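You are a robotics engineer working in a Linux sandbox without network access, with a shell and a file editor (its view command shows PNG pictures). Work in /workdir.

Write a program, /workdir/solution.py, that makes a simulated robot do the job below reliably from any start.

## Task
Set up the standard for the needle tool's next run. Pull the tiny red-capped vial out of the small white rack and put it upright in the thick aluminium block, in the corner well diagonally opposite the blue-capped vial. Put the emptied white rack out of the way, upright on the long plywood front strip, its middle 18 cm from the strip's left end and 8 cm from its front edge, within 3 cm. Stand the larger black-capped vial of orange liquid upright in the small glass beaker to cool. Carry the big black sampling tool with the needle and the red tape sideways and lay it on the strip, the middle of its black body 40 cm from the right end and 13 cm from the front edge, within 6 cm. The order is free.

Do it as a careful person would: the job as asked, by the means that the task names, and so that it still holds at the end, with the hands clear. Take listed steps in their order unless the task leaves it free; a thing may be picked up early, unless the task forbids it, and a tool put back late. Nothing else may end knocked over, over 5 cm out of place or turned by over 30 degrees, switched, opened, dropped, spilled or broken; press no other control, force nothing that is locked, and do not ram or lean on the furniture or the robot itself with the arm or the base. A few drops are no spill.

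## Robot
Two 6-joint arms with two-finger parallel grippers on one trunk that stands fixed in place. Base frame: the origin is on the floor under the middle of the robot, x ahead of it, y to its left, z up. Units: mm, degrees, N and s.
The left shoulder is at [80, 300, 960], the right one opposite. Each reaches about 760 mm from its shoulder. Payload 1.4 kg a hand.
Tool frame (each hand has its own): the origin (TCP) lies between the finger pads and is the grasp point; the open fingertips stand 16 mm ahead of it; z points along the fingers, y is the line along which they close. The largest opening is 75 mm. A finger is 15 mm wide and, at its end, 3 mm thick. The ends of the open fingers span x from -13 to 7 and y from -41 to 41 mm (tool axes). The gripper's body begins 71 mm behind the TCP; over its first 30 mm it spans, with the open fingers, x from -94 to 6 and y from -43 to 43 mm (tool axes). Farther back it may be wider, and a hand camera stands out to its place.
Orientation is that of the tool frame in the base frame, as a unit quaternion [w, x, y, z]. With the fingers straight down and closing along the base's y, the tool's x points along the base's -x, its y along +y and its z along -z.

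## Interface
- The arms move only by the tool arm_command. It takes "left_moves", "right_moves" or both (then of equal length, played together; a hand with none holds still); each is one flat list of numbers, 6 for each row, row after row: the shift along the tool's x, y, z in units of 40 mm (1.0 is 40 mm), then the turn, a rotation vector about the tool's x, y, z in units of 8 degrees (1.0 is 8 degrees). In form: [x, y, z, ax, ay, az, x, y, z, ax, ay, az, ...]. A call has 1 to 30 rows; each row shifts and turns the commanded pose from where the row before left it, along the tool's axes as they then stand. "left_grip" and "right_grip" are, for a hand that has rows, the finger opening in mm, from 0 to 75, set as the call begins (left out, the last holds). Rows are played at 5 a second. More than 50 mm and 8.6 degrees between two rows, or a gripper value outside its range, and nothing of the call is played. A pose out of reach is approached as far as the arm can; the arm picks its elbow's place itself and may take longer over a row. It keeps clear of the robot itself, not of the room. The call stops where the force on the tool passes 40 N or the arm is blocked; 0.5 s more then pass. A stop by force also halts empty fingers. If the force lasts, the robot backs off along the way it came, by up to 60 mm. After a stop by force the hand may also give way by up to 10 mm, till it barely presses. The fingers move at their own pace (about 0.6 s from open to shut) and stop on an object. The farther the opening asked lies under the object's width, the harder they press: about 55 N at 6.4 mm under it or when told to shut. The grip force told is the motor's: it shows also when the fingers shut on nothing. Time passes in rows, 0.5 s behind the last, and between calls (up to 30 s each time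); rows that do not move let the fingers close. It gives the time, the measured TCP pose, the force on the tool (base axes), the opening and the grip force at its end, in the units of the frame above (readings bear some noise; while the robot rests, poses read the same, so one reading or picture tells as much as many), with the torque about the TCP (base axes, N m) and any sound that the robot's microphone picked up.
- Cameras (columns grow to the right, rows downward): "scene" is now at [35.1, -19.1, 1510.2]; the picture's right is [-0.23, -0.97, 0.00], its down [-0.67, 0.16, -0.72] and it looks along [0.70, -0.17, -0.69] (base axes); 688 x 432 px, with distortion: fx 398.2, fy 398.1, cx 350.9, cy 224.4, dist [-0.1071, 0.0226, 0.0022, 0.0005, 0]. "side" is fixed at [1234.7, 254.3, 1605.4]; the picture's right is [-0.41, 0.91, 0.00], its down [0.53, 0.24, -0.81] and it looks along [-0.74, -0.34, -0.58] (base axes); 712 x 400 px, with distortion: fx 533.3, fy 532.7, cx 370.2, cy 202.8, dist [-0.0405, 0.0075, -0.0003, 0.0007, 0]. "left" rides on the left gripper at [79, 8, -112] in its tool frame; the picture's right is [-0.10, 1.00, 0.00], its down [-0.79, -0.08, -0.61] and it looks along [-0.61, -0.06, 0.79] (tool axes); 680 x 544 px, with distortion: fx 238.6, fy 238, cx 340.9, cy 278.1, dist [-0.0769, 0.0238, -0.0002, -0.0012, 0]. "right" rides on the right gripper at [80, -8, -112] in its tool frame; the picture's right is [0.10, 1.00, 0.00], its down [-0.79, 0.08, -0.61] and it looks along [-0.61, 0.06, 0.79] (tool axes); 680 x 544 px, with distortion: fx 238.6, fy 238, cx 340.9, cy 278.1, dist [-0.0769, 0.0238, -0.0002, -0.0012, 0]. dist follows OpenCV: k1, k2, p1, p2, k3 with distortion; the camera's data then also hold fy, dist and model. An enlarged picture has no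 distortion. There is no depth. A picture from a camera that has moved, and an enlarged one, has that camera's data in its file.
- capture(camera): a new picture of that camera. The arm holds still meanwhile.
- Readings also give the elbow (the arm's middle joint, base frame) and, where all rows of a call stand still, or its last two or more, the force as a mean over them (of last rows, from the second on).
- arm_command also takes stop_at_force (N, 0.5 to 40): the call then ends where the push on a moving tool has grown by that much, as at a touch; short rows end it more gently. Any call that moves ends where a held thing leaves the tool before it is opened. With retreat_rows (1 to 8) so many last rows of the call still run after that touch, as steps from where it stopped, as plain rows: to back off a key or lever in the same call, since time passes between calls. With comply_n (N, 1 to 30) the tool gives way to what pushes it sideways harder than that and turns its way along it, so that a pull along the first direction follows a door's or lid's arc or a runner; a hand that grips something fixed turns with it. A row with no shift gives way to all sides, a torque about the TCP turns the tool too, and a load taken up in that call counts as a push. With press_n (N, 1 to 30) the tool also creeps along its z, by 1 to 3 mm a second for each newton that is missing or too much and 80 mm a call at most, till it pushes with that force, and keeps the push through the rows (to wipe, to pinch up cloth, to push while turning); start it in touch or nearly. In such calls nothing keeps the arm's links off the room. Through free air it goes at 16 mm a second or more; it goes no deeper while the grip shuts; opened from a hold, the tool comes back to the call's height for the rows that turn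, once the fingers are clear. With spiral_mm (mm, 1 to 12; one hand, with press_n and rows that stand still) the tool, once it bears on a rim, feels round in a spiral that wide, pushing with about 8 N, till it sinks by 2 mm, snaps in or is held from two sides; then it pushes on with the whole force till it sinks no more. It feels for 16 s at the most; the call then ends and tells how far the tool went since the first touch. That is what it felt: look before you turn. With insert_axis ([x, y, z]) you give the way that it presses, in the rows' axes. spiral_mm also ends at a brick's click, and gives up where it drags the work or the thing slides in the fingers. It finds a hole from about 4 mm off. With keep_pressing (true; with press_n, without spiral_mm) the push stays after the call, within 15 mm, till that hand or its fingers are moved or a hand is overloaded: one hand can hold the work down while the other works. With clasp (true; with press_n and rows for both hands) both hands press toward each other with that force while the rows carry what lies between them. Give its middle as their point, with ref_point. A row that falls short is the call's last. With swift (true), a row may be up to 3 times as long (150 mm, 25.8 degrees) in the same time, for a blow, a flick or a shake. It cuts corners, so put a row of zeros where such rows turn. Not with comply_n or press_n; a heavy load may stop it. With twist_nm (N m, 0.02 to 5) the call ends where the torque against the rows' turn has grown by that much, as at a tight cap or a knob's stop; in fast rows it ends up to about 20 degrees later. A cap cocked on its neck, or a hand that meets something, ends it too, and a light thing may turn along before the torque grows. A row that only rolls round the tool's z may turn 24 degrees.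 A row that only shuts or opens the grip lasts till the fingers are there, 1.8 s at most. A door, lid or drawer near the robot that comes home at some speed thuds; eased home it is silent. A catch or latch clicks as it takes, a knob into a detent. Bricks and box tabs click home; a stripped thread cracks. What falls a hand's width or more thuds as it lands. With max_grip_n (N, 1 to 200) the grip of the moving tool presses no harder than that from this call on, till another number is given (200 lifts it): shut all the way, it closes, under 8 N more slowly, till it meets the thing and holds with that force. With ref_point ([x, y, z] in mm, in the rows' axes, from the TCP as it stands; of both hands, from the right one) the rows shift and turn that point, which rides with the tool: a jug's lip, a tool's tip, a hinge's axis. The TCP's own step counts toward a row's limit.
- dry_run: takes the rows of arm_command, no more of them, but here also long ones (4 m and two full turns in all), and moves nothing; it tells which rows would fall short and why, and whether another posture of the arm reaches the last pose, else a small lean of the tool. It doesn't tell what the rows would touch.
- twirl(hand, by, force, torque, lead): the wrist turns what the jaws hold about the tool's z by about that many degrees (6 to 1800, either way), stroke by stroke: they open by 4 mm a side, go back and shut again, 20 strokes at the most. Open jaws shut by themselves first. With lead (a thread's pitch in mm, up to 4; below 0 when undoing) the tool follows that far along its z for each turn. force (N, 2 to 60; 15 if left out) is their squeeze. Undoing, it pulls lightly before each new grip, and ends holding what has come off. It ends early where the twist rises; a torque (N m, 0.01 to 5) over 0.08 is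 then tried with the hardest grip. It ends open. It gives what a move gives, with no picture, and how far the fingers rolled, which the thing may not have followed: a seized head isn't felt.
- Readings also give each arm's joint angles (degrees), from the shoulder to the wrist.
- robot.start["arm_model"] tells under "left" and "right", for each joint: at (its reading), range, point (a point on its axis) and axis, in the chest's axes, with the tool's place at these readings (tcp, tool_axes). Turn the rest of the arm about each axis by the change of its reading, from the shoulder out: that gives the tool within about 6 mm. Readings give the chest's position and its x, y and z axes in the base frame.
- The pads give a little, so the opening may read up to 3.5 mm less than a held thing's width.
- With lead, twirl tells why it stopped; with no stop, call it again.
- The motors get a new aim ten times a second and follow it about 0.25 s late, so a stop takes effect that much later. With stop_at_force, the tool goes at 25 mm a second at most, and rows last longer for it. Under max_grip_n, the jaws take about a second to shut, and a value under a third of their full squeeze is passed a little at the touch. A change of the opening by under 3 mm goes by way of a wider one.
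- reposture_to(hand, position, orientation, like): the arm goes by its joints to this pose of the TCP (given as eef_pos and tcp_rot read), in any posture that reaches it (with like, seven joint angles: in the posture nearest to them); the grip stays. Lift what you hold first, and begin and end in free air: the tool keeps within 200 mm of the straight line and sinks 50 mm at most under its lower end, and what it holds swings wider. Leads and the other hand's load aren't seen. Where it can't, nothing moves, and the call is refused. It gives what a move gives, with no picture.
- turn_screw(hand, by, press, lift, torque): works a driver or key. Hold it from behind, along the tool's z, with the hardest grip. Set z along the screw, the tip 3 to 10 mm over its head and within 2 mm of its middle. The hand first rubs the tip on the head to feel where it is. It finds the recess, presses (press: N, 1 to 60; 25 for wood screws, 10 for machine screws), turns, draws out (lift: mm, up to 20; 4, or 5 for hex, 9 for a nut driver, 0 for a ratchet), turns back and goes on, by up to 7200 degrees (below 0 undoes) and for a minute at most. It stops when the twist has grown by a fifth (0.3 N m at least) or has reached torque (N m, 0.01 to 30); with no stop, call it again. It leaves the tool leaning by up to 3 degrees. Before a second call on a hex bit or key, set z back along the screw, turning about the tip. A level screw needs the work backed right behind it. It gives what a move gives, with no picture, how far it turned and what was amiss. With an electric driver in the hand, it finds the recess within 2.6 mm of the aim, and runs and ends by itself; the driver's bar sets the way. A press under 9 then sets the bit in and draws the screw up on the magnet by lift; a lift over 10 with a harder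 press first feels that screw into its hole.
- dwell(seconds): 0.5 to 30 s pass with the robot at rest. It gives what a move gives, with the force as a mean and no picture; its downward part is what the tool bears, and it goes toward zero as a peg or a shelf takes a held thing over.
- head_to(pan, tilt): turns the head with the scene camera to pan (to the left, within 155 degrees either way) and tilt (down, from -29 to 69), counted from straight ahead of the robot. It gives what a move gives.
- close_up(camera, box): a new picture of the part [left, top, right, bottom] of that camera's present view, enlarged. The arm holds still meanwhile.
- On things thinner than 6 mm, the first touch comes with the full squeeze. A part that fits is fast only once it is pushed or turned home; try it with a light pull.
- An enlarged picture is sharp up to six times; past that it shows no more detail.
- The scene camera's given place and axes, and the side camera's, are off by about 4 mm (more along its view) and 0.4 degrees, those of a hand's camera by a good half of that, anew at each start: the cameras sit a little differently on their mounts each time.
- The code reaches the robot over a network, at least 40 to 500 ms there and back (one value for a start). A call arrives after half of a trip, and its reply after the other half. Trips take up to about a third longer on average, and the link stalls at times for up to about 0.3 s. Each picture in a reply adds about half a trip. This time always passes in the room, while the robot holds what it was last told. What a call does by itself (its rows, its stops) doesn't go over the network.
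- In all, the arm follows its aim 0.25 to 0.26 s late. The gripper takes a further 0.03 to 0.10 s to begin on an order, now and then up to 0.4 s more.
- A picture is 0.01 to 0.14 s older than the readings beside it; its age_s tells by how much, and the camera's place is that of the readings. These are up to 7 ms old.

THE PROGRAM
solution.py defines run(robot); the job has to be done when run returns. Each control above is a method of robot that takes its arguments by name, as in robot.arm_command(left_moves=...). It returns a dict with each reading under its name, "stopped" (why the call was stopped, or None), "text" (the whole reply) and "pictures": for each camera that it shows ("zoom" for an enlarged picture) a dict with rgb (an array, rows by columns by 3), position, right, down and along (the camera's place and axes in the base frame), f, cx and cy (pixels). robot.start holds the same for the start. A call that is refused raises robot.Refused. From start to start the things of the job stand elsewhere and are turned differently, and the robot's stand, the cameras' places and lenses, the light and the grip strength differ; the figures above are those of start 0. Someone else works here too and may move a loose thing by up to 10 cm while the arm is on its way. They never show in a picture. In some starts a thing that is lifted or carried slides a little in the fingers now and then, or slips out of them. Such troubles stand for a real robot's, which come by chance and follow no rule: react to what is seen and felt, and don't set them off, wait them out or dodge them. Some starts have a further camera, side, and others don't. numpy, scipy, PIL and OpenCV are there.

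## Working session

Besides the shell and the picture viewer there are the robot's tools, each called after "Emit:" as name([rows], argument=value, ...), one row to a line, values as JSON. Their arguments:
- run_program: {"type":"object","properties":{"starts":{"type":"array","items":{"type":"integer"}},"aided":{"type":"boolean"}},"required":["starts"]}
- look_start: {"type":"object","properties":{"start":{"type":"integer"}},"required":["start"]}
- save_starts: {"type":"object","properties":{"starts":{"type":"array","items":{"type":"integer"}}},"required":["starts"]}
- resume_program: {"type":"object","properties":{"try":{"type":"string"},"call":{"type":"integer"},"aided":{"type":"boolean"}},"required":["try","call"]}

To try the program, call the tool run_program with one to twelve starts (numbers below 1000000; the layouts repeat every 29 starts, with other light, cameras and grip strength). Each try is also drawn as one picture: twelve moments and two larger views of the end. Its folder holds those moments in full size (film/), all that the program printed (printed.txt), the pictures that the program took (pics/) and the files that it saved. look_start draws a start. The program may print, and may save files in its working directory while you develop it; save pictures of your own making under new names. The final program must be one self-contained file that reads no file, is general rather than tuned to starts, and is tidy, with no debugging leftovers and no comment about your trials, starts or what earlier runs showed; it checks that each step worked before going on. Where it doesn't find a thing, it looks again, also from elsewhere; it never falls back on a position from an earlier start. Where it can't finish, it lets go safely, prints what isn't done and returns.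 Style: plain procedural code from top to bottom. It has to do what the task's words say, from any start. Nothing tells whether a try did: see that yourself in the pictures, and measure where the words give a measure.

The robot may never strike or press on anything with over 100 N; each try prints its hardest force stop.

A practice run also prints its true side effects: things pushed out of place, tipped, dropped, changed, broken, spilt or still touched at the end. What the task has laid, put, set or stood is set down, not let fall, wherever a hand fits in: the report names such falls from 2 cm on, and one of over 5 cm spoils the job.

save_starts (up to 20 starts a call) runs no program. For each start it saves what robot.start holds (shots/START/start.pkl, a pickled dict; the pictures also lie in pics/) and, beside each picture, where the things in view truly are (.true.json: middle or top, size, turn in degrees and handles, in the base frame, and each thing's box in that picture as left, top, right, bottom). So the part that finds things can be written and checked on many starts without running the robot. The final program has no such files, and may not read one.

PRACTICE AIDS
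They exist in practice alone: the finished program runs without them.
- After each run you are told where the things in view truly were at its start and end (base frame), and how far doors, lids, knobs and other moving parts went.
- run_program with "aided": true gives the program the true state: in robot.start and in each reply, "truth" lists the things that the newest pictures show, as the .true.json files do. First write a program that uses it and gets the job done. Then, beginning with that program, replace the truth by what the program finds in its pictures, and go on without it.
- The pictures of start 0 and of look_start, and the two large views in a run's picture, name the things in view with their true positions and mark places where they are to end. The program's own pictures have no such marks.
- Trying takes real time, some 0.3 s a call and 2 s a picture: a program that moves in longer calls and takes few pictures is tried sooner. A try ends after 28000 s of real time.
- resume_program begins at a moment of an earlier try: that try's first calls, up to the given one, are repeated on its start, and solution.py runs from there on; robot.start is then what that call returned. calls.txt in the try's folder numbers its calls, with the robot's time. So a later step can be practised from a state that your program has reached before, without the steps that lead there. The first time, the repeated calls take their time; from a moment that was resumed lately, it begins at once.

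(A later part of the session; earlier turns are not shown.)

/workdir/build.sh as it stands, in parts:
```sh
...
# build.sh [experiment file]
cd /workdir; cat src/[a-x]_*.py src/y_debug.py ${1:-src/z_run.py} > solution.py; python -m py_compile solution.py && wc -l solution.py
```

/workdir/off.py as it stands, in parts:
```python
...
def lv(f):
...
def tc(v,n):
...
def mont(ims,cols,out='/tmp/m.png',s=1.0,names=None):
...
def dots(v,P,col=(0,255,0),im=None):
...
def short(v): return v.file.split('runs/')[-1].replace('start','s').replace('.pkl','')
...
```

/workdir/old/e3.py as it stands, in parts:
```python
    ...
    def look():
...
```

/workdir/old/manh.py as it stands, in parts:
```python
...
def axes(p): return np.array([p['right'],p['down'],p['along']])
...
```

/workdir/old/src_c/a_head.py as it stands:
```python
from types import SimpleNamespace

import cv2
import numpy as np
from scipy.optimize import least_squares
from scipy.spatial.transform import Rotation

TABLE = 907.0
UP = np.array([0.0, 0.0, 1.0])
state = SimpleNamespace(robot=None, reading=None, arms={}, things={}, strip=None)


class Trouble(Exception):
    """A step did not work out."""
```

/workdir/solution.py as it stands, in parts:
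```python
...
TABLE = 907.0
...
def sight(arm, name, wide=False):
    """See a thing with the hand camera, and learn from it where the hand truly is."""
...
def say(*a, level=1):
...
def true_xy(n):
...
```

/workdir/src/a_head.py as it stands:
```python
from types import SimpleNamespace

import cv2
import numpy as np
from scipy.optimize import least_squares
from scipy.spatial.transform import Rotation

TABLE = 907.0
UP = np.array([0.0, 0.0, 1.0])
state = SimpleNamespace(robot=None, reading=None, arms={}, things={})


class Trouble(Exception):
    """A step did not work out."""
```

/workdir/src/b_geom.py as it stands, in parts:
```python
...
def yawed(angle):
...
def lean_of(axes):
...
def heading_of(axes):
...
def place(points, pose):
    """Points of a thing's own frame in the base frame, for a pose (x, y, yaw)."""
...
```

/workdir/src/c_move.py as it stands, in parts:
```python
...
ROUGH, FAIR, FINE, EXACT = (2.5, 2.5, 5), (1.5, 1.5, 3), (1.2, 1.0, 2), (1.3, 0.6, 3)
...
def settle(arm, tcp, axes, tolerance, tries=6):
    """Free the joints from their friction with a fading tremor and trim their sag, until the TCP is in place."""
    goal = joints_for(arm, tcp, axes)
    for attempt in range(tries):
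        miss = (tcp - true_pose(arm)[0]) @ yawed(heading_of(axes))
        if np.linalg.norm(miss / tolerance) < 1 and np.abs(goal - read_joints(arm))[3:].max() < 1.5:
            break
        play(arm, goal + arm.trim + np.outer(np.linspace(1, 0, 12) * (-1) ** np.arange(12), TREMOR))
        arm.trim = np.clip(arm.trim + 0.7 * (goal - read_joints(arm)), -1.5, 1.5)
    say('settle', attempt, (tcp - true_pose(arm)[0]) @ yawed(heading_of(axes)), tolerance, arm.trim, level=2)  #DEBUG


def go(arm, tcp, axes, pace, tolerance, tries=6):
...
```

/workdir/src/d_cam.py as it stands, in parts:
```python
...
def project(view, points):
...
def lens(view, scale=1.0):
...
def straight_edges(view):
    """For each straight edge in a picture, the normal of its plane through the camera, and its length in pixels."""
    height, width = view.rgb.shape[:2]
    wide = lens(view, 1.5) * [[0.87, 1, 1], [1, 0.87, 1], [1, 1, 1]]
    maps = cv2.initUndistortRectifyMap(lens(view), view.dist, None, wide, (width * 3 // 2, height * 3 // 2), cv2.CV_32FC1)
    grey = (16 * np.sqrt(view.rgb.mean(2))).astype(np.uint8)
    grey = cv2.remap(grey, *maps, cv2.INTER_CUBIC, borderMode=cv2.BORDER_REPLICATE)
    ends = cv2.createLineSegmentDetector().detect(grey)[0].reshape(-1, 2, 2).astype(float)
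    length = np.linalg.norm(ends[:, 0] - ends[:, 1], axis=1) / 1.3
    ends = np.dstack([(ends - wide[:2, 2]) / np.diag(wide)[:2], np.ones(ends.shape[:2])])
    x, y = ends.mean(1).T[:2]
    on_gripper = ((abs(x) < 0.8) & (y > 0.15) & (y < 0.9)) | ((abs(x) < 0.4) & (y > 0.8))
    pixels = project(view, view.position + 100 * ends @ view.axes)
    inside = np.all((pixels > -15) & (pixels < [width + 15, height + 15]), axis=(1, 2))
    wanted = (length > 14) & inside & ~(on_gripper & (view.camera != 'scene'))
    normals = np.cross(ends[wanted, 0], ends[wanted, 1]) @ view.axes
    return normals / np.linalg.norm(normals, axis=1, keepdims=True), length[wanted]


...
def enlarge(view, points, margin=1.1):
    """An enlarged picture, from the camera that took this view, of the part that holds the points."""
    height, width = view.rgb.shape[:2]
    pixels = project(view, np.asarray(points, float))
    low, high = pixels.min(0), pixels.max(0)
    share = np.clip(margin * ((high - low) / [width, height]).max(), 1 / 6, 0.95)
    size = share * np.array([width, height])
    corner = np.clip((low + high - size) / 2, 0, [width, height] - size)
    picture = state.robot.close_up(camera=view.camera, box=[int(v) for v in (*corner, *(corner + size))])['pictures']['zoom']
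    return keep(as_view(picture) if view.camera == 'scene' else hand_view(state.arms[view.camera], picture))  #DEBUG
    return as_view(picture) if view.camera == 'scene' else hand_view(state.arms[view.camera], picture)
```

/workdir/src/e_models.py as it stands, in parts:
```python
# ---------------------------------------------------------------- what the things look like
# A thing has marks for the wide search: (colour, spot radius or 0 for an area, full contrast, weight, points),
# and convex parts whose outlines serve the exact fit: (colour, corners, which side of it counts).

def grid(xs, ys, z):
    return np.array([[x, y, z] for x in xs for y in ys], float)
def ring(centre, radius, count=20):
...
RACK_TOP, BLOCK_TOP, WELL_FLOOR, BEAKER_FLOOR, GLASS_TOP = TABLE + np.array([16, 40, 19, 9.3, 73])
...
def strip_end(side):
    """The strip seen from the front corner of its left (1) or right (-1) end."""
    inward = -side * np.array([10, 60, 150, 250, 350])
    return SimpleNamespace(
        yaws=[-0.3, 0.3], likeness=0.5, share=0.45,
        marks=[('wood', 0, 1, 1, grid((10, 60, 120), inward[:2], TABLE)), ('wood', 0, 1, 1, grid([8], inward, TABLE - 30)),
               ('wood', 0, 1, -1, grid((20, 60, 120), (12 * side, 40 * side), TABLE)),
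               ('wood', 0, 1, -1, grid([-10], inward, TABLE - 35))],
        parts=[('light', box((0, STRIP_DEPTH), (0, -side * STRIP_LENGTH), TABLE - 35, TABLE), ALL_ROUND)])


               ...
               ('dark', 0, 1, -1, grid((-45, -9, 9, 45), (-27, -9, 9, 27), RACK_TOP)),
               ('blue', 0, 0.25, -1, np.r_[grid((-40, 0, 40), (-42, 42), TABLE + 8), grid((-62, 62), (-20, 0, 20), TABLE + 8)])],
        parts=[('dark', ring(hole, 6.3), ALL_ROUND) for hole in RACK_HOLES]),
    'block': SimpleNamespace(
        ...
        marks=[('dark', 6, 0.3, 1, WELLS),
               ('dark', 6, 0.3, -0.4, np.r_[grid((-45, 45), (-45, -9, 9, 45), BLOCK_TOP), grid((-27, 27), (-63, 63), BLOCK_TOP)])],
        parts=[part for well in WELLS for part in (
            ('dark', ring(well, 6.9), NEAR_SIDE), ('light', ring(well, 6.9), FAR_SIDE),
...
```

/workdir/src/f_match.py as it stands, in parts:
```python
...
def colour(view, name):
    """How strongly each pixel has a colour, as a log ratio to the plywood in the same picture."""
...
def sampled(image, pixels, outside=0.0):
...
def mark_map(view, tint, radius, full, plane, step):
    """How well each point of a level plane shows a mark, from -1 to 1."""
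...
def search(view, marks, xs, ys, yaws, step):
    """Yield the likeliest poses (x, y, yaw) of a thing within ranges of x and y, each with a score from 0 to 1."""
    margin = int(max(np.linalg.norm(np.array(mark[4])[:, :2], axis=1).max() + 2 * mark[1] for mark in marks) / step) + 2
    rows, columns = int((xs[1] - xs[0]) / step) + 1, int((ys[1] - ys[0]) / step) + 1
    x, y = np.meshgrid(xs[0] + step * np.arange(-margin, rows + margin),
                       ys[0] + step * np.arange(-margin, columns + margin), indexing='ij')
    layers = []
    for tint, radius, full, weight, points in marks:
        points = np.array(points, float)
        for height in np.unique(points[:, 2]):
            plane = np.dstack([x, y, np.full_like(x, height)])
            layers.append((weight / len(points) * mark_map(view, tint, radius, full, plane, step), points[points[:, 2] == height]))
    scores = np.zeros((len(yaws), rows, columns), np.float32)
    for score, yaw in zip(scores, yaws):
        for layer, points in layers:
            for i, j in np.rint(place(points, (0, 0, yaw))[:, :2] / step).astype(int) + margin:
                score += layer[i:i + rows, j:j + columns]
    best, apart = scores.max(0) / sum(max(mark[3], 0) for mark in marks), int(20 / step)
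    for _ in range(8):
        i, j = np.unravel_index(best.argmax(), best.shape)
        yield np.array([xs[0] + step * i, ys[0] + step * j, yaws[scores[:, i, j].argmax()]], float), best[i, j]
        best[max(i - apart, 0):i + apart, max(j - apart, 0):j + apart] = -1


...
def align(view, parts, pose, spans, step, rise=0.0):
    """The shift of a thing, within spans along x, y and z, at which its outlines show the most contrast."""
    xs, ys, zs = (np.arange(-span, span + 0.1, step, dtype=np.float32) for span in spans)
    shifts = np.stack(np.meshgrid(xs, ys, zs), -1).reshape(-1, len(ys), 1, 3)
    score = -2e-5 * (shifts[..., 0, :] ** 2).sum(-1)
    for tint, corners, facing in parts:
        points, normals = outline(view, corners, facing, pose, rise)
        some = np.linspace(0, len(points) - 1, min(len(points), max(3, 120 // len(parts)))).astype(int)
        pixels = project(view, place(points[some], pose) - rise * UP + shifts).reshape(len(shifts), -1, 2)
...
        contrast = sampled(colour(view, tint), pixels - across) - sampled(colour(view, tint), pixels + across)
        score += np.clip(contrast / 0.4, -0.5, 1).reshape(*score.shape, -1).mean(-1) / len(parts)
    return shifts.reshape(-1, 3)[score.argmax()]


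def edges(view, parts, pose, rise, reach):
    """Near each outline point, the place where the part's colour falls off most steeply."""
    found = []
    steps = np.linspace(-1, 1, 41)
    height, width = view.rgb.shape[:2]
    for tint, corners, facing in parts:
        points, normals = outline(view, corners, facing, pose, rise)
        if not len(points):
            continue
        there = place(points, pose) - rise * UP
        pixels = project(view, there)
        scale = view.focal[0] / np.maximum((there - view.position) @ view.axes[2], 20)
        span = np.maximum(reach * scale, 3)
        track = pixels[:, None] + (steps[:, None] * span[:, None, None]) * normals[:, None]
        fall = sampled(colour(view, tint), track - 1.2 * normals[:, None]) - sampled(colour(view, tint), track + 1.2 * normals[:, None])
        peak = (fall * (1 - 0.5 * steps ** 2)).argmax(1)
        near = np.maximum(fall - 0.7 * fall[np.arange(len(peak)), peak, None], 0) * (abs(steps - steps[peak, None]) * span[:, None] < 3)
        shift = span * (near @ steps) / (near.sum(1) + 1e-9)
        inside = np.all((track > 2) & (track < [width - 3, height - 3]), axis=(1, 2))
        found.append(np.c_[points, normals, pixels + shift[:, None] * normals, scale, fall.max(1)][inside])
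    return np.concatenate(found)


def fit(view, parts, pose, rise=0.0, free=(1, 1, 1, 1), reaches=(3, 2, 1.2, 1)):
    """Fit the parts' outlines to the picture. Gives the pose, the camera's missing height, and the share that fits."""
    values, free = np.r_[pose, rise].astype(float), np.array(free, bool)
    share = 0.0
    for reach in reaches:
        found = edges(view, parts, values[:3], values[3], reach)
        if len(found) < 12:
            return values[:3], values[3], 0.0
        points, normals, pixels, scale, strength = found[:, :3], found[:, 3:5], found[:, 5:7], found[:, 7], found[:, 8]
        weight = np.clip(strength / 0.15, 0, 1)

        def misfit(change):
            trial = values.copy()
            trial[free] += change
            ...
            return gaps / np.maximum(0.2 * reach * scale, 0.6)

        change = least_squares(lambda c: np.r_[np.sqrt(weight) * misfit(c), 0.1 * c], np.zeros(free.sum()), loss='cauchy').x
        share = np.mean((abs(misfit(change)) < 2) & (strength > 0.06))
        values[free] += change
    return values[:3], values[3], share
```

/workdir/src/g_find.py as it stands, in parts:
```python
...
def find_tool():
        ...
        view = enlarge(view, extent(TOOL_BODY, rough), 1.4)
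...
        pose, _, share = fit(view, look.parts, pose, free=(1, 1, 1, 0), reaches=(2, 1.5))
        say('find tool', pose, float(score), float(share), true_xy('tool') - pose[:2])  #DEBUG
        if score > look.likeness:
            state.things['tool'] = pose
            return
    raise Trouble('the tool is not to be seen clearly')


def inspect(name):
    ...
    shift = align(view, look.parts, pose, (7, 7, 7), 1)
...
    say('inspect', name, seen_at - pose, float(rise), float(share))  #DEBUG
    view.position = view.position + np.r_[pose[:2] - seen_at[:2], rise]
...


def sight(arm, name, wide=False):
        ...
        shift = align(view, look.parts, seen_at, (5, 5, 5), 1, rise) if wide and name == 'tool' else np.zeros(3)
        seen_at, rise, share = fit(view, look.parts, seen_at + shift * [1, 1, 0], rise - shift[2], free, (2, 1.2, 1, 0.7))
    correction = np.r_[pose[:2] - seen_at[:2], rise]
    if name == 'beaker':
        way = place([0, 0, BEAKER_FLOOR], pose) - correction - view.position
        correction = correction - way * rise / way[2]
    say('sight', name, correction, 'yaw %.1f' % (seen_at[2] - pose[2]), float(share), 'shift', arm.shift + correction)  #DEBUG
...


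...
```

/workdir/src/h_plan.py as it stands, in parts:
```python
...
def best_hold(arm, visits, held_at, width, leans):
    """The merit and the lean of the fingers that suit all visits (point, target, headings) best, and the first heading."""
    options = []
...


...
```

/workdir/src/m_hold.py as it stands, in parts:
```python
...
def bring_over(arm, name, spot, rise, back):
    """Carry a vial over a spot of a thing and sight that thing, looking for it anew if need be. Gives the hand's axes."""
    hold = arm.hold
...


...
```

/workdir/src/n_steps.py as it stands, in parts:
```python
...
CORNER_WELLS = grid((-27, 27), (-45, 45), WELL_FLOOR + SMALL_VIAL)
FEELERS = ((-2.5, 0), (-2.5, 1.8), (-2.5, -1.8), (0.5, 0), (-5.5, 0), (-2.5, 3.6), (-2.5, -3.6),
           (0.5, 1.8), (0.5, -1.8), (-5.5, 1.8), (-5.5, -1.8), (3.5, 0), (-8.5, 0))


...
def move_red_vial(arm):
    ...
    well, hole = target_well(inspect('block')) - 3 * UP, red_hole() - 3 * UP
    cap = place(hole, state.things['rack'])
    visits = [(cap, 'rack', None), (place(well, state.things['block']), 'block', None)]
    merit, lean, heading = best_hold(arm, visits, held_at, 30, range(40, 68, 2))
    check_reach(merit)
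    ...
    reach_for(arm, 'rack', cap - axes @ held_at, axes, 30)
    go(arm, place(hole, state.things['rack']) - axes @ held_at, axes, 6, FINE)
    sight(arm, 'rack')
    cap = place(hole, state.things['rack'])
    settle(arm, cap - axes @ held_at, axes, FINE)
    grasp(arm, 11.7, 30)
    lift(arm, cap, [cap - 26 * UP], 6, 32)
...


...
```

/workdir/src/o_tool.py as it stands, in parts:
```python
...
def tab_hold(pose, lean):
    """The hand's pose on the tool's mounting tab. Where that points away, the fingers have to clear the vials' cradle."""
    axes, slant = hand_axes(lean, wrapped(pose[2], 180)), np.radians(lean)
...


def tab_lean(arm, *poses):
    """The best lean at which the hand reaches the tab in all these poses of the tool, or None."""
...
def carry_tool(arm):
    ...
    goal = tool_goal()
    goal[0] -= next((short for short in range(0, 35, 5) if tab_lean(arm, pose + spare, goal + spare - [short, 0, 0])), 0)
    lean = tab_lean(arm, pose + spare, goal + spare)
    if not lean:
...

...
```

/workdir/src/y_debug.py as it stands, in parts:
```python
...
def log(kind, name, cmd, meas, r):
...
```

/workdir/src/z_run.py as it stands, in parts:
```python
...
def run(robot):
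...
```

```bash
cd /workdir; cat > t32.py <<'E'
exec(open('off.py').read())
import re
for d in sorted(glob.glob('runs/'+sys.argv[1]+'_start*')):
    fs=sorted(glob.glob(d+'/v*rover_left.pkl'))
    L=open(d+'/log.txt').read(); ent=re.findall(r'enter (\S+) (\S+) \[(.*?)\]',L)
    s=''
    for f,e in zip(fs,ent):
        v=lv(f); a=v.arms['left']; tcp,ax=a['pose']; w=tc(v,'front right well of the vial block'); c=tc(v,'red-capped standard vial')
        R=yawed(heading_of(ax)); wb=place([-27,-45,0],v.things['block']); cap=tcp+ax@a['hold'].at
        bel=(cap-wb)@R; tru=(c-w)@R; z=np.array(e[2].split(),float)
        s+=' | b %.1f %.1f t %.1f %.1f z%.0f'%(*bel[:2],*tru[:2],z[2])
    print(d[9:],'h%.0f l%.0f'%(heading_of(ax),lean_of(ax)),s)
E
python t32.py 030
```

```text
start23 h1 l50  | b -2.3 -0.6 t -4.0 -2.0 z20 | b -2.8 1.5 t -4.0 -0.9 z19 | b -1.7 -1.8 t -3.1 -2.9 z20 | b 0.6 0.1 t -0.0 -2.0 z20 | b -4.9 0.1 t -6.0 -0.9 z20 | b -2.6 3.9 t -4.0 3.1 z16
start24 h-26 l40  | b -2.9 -0.1 t -3.6 0.5 z12
start25 h9 l44  | b -2.6 -0.3 t -2.3 -1.7 z19 | b -4.2 2.0 t -3.8 1.6 z10
start26 h-57 l54  | b -2.5 -0.0 t -3.6 -0.0 z20 | b -3.1 1.7 t -3.3 2.2 z20 | b -2.3 -2.2 t -4.2 -0.9 z20 | b 0.9 0.1 t -0.3 1.4 z10
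start27 h-69 l56  | b -2.2 -0.6 t -2.2 -0.2 z7
start28 h-17 l40  | b -3.1 -0.3 t -3.2 0.1 z12
start29 h-9 l50  | b -2.9 0.2 t -3.0 -0.4 z14
start34 h-72 l46  | b -3.3 0.2 t -3.8 1.2 z11
start36 h-16 l50  | b -3.2 -0.5 t -2.9 -0.8 z8
start43 h-31 l52  | b -2.9 -0.3 t 2.2 0.2 z21 | b -2.0 2.1 t 2.6 1.5 z20 | b -3.0 -1.7 t 1.9 -1.2 z20 | b 1.5 0.4 t 6.3 -0.8 z20 | b -5.2 -0.3 t 0.0 0.0 z3
start45 h-21 l46  | b -2.2 -0.3 t 0.0 0.0 z9
start49 h-25 l46  | b -1.3 -0.3 t -2.2 2.3 z9
```

```bash
cd /workdir; cat > t33.py <<'E'
exec(open('off.py').read())
ims=[];nm=[]
for s in sys.argv[1:]:
    fs=sorted(glob.glob('runs/%s/v*block_leftZ.pkl'%s))
    for f in (fs[0],fs[-1]):
        v=lv(f); a=v.arms['left']; tcp,ax=a['pose']; cap=tcp+ax@a['hold'].at
        im=dots(v,np.r_[ring(cap+3*UP,5.9),ring(cap-3*UP,5.9),ring(cap-32*UP,5.8)])
        u,w=project(v,cap-14*UP).astype(int); im=np.pad(im,((200,200),(200,200),(0,0)))[w+200-130:w+200+130,u+200-90:u+200+90]
        ims.append(im[::-1,::-1]); nm.append(s[9:])
mont(ims,6,names=nm)
E
python t33.py 030_start43 030_start45 030_start24; grep -E "held_at|sight (rack|block)" runs/030_start43/log.txt | cut -c1-100
```

```text
92 held_at [-0.6  0.3  8. ]
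147 sight rack [1.8 0.6 1.3] yaw 0.3 0.90 shift [ 5.9 -9.5  5. ]
151 sight rack [ 1.3  0.3 -0.2] yaw -0.0 0.90 shift [ 7.3 -9.2  4.8]
160 sight rack [ 4.4 -0.6 -2.7] yaw -0.2 0.85 shift [11.6 -9.7  2.1]
177 held_at [ 1.7 -0.2  9.3]
188 sight block [-8.3 -0.   0.2] yaw -0.3 0.65 shift [ 3.3 -9.8  2.3]
200 sight block [-0.2  0.3  1.2] yaw 0.1 0.65 shift [ 3.1 -9.5  3.5]
327 sight rack [ 2.8 -0.5  3.4] yaw -0.3 0.97 shift [  5.9 -10.    6.8]
331 sight rack [ 1.3  0.3 -0.7] yaw 0.0 0.83 shift [ 7.2 -9.7  6.1]
337 held_at [ 6.6 -0.7 14.2]
```

View /tmp/m.png

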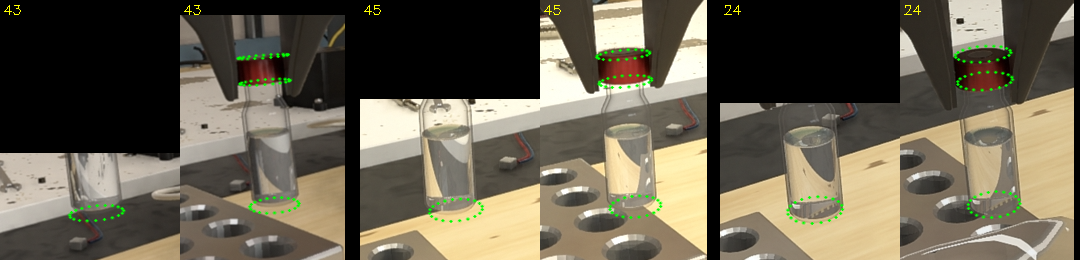

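```bash
cd /workdir; cat > t34.py <<'E'
exec(open('off.py').read())
import re
R_=[]
for d in sorted(glob.glob('runs/02[67]_start*')+glob.glob('runs/030_start*')):
    fs=sorted(glob.glob(d+'/v*rover_left.pkl'))
    if not fs: continue
    L=open(d+'/log.txt').read(); c=[np.array(x.split(),float) for x in re.findall(r'sight rack \[(.*?)\]',L)[:3]]; b=[np.array(x.split(),float) for x in re.findall(r'sight block \[(.*?)\]',L)[:2]]
    hv=lv(sorted(glob.glob(d+'/v*_rack_left.pkl'))[0]); Rr=yawed(heading_of(hv.arms['left']['pose'][1]))
    v=lv(fs[0]); a=v.arms['left']; tcp,ax=a['pose']; w=tc(v,'front right well of the vial block'); cc=tc(v,'red-capped standard vial')
    R=yawed(heading_of(ax)); wb=place([-27,-45,0],v.things['block'])
    cap=tcp+ax@a['hold'].at if 'hold' in a else tcp+ax@a['load'][0,:3]+26*UP
    e=(cc-w)@R-(cap-wb)@R; ez=cc[2]+13-cap[2]
    R_.append([e[0],e[1],ez,*(c[2]@Rr),*(c[1]@Rr),*(b[1]@R)])
R_=np.array(R_); np.set_printoptions(precision=2)
print(len(R_),'mean',R_.mean(0)); print('sd',R_.std(0))
C=np.corrcoef(R_.T); print(C[:3,3:])
print('without third',(R_[:,:3]-R_[:,3:6]).mean(0),(R_[:,:3]-R_[:,3:6]).std(0))
E
python t34.py
```

```text
31 mean [ 0.68 -0.15 -2.8   0.31 -0.96 -0.18  0.28 -0.22  0.14  0.15 -0.52  0.24]
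sd [1.41 1.06 0.97 0.9  0.86 0.96 0.96 0.84 1.19 0.68 0.72 1.37]
[[ 0.5  -0.3  -0.5  -0.08  0.24  0.02 -0.15  0.29  0.31]
 [ 0.14 -0.04 -0.06  0.18  0.13 -0.08  0.22 -0.19  0.14]
 [-0.   -0.04 -0.12 -0.17  0.04  0.09  0.13 -0.15 -0.3 ]]
without third [ 0.38  0.81 -2.62] [1.24 1.39 1.44]
```

```bash
cd /workdir; python - <<'E'
def sub(f,a,b):
    s=open(f).read(); assert a in s,(f,a); open(f,'w').write(s.replace(a,b,1))
sub('src/n_steps.py','''    go(arm, place(hole, state.things['rack']) - axes @ held_at, axes, 6, FINE)
    sight(arm, 'rack')
    cap = place(hole, state.things['rack'])
    settle(arm, cap - axes @ held_at, axes, FINE)
''','''    cap = place(hole, state.things['rack'])
    go(arm, cap - axes @ held_at, axes, 6, FINE)
''')
sub('src/n_steps.py','''FEELERS = ((-2.5, 0), (-2.5, 1.8), (-2.5, -1.8), (0.5, 0), (-5.5, 0), (-2.5, 3.6), (-2.5, -3.6),
           (0.5, 1.8), (0.5, -1.8), (-5.5, 1.8), (-5.5, -1.8), (3.5, 0), (-8.5, 0))
''','''# Offsets (ahead, aside) at which to feel for a hole. The soft hand slips ahead as it presses, so they start short.
FEELERS = np.array([(0, 0), (0, 2), (0, -2), (-3, 0), (3, 0), (-3, 2), (-3, -2), (3, 2), (3, -2), (0, 4), (0, -4),
                    (-6, 0), (6, 0), (-6, 2), (-6, -2), (-3, 4), (-3, -4)]) - [1.8, 0]
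''')
sub('src/a_head.py','from types import','''"""Set up the standard for the needle tool's next run.

The head camera finds the things by matching their shapes and colours. The hand camera then shows where the soft arm
truly is before each grasp and each placing. Every step is checked with the head camera and tried again if need be.
Lengths are in mm and angles in degrees; a thing's pose is (x, y, yaw) on the strip.
"""
from types import''')
sub('src/c_move.py',"    for attempt in range(tries):\n        miss","    for _ in range(tries):\n        miss")
sub('src/c_move.py',"say('settle', attempt,","say('settle', _,")
E
cat > final.sh <<'E'
#!/bin/bash
cd /workdir; cat src/[a-x]_*.py src/z_run.py | grep -v '#DEBUG$' | python -c "
import sys,re
s=sys.stdin.read(); s=re.sub(r'\n{4,}','\n\n\n',s); s=re.sub(r'\n+\n# -----','\n\n\n# -----',s); open('solution.py','w').write(s.rstrip()+'\n')"
python -m py_compile solution.py && wc -l solution.py
E
chmod +x final.sh; ./final.sh; python -m pyflakes solution.py 2>&1 | head; awk 'length>120{print NR": "length}' solution.py | tr '\n' ' '; grep -nE "say\(|DBG|snap\(|tell\(|fault|keep\(" solution.py; grep -h mount runs/030*/log.txt | grep -v view | awk '{print $NF}' | sort | tr '\n' ' '
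```

```text
1305 solution.py
python3.13: No module named pyflakes
302: 122 392: 125 441: 123 461: 129 466: 131 547: 131 589: 133 609: 136 611: 136 635: 124 707: 123 721: 129 740: 122 828: 123 937: 122 1166: 122 1238: 121 0.62 0.62 0.63 0.63 0.64 0.64 0.64 0.64 0.64 0.64 0.64 0.64 0.64 0.64 0.64 0.64 0.64 0.64 0.64 0.64 0.64 0.65 0.65 0.65 
```

```bash
cd /workdir; python - <<'E'
def sub(f,a,b):
    s=open(f).read(); assert a in s,(f,a); open(f,'w').write(s.replace(a,b,1))
sub('src/d_cam.py','''    maps = cv2.initUndistortRectifyMap(lens(view), view.dist, None, wide, (width * 3 // 2, height * 3 // 2), cv2.CV_32FC1)
''','''    size = width * 3 // 2, height * 3 // 2
    maps = cv2.initUndistortRectifyMap(lens(view), view.dist, None, wide, size, cv2.CV_32FC1)
''')
sub('src/d_cam.py','''    picture = state.robot.close_up(camera=view.camera, box=[int(v) for v in (*corner, *(corner + size))])['pictures']['zoom']
''','''    frame = [int(v) for v in (*corner, *(corner + size))]
    picture = state.robot.close_up(camera=view.camera, box=frame)['pictures']['zoom']
''')
sub('src/e_models.py','''        marks=[('wood', 0, 1, 1, grid((10, 60, 120), inward[:2], TABLE)), ('wood', 0, 1, 1, grid([8], inward, TABLE - 30)),
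''','''        marks=[('wood', 0, 1, 1, grid((10, 60, 120), inward[:2], TABLE)),
               ('wood', 0, 1, 1, grid([8], inward, TABLE - 30)),
''')
sub('src/e_models.py','''('blue', 0, 0.25, -1, np.r_[grid((-40, 0, 40), (-42, 42), TABLE + 8), grid((-62, 62), (-20, 0, 20), TABLE + 8)])],''',
'''('blue', 0, 0.25, -1, np.r_[grid((-40, 0, 40), (-42, 42), TABLE + 8),
                                           grid((-62, 62), (-20, 0, 20), TABLE + 8)])],''')
sub('src/e_models.py','''np.r_[grid((-45, 45), (-45, -9, 9, 45), BLOCK_TOP), grid((-27, 27), (-63, 63), BLOCK_TOP)])],''',
'''np.r_[grid((-45, 45), (-45, -9, 9, 45), BLOCK_TOP),
                                            grid((-27, 27), (-63, 63), BLOCK_TOP)])],''')
sub('src/e_models.py','''# A thing has marks for the wide search: (colour, spot radius or 0 for an area, full contrast, weight, points),
# and convex parts whose outlines serve the exact fit: (colour, corners, which side of it counts).
''','''# A thing has marks for the wide search: (colour, spot radius or 0 for an area, full contrast, weight, points),
# and convex parts whose outlines serve the exact fit: (colour, corners, which side of it counts).
# It counts as found where the search scores its likeness and the given share of its outline fits.
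''')
sub('src/f_match.py','''            plane = np.dstack([x, y, np.full_like(x, height)])
            layers.append((weight / len(points) * mark_map(view, tint, radius, full, plane, step), points[points[:, 2] == height]))
''','''            layer = mark_map(view, tint, radius, full, np.dstack([x, y, np.full_like(x, height)]), step)
            layers.append((weight / len(points) * layer, points[points[:, 2] == height]))
''')
sub('src/f_match.py','''        across = np.tile(normals[some], (len(ys), 1)) * 0.9 * view.focal[0] / np.linalg.norm(place(corners[0], pose) - view.position)
''','''        scale = view.focal[0] / np.linalg.norm(place(corners[0], pose) - view.position)
        across = np.tile(normals[some], (len(ys), 1)) * 0.9 * scale
''')
sub('src/f_match.py','''        fall = sampled(colour(view, tint), track - 1.2 * normals[:, None]) - sampled(colour(view, tint), track + 1.2 * normals[:, None])
        peak = (fall * (1 - 0.5 * steps ** 2)).argmax(1)
        near = np.maximum(fall - 0.7 * fall[np.arange(len(peak)), peak, None], 0) * (abs(steps - steps[peak, None]) * span[:, None] < 3)
''','''        across = 1.2 * normals[:, None]
        fall = sampled(colour(view, tint), track - across) - sampled(colour(view, tint), track + across)
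        peak = (fall * (1 - 0.5 * steps ** 2)).argmax(1)
        near = np.maximum(fall - 0.7 * fall[np.arange(len(peak)), peak, None], 0)
        near = near * (abs(steps - steps[peak, None]) * span[:, None] < 3)
''')
sub('src/f_match.py','''        change = least_squares(lambda c: np.r_[np.sqrt(weight) * misfit(c), 0.1 * c], np.zeros(free.sum()), loss='cauchy').x
''','''        change = least_squares(lambda c: np.r_[np.sqrt(weight) * misfit(c), 0.1 * c], np.zeros(free.sum()),
                               loss='cauchy').x
''')
sub('src/g_find.py','''        pose, score = next(search(view, look.marks, rough[0] + [-45, 45], rough[1] + [-45, 45], rough[2] + look.yaws, 1.0))
''','''        xs, ys = rough[:2, None] + [-45, 45]
        pose, score = next(search(view, look.marks, xs, ys, rough[2] + look.yaws, 1.0))
''')
sub('src/g_find.py','''    seen_at, rise, share = fit(view, look.parts, pose + shift * [1, 1, 0], -shift[2], (1, 1, len(look.yaws) > 1, 0), (2, 1.5, 1))
    say('inspect', name, seen_at - pose, float(rise), float(share))  #DEBUG''','''    seen_at, rise, _ = fit(view, look.parts, pose + shift * [1, 1, 0], -shift[2], (1, 1, 1, 0), (2, 1.5, 1))
    say('inspect', name, seen_at - pose, float(rise), float(_))  #DEBUG''')
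sub('src/g_find.py','''        seen_at, rise, share = fit(view, look.parts, seen_at + shift * [1, 1, 0], rise - shift[2], free, (2, 1.2, 1, 0.7))
''','''        seen_at, rise = seen_at + shift * [1, 1, 0], rise - shift[2]
        seen_at, rise, share = fit(view, look.parts, seen_at, rise, free, (2, 1.2, 1, 0.7))
''')
sub('src/g_find.py','''        pose, _, share = fit(view, look.parts, pose, free=(1, 1, 1, 0), reaches=(2, 1.5))
        say('find tool', pose, float(score), float(share), true_xy('tool') - pose[:2])  #DEBUG
        if score > look.likeness:
            state.things['tool'] = pose
            return
''','''        if score > look.likeness:
            state.things['tool'] = fit(view, look.parts, pose, free=(1, 1, 1, 0), reaches=(2, 1.5))[0]
            say('find tool', state.things['tool'], float(score), true_xy('tool') - state.things['tool'][:2])  #DEBUG
            return
''')
sub('src/g_find.py','''    if name == 'beaker':
        way =''','''    if name == 'beaker':
        # The size of its faint floor is a poor gauge of height, so only the direction to it is used.
        way =''')
sub('src/h_plan.py','"""The merit and the lean of the fingers that suit all visits (point, target, headings) best, and the first heading."""','"""The merit, lean and first heading of the hold that best suits all visits (point, target, headings or None)."""')
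sub('src/m_hold.py','"""Carry a vial over a spot of a thing and sight that thing, looking for it anew if need be. Gives the hand\'s axes."""','"""Carry a vial over a spot of a thing and sight the thing, finding it anew if need be. Gives the hand\'s axes."""')
sub('src/o_tool.py','''    """The hand's pose on the tool's mounting tab. Where that points away, the fingers have to clear the vials' cradle."""''','''    """The hand's pose on the tool's mounting tab. Where that points away, the fingers must clear the vials' cradle."""''')
sub('src/o_tool.py','''    goal[0] -= next((short for short in range(0, 35, 5) if tab_lean(arm, pose + spare, goal + spare - [short, 0, 0])), 0)
''','''    goal[0] -= next((less for less in range(0, 35, 5) if tab_lean(arm, pose + spare, goal + spare - [less, 0, 0])), 0)
''')
E
./final.sh; awk 'length>120{print NR": "length}' solution.py | tr '\n' ' '; python - <<'E'
import ast,builtins
src=open('/workdir/solution.py').read(); t=ast.parse(src)
defs={n.name for n in ast.walk(t) if isinstance(n,(ast.FunctionDef,ast.ClassDef))}
stores={n.id for n in ast.walk(t) if isinstance(n,ast.Name) and isinstance(n.ctx,ast.Store)}|{a.arg for n in ast.walk(t) if isinstance(n,ast.arguments) for a in n.args+n.kwonlyargs+[x for x in (n.vararg,n.kwarg) if x]}
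loads={n.id for n in ast.walk(t) if isinstance(n,ast.Name) and isinstance(n.ctx,ast.Load)}
print('unused',(defs|stores)-loads); print('undefined',loads-defs-stores-set(dir(builtins)))
E
```

```text
1317 solution.py
unused {'_', 'run'}
undefined {'np', 'Rotation', 'least_squares', 'trouble', 'cv2', 'SimpleNamespace'}
```

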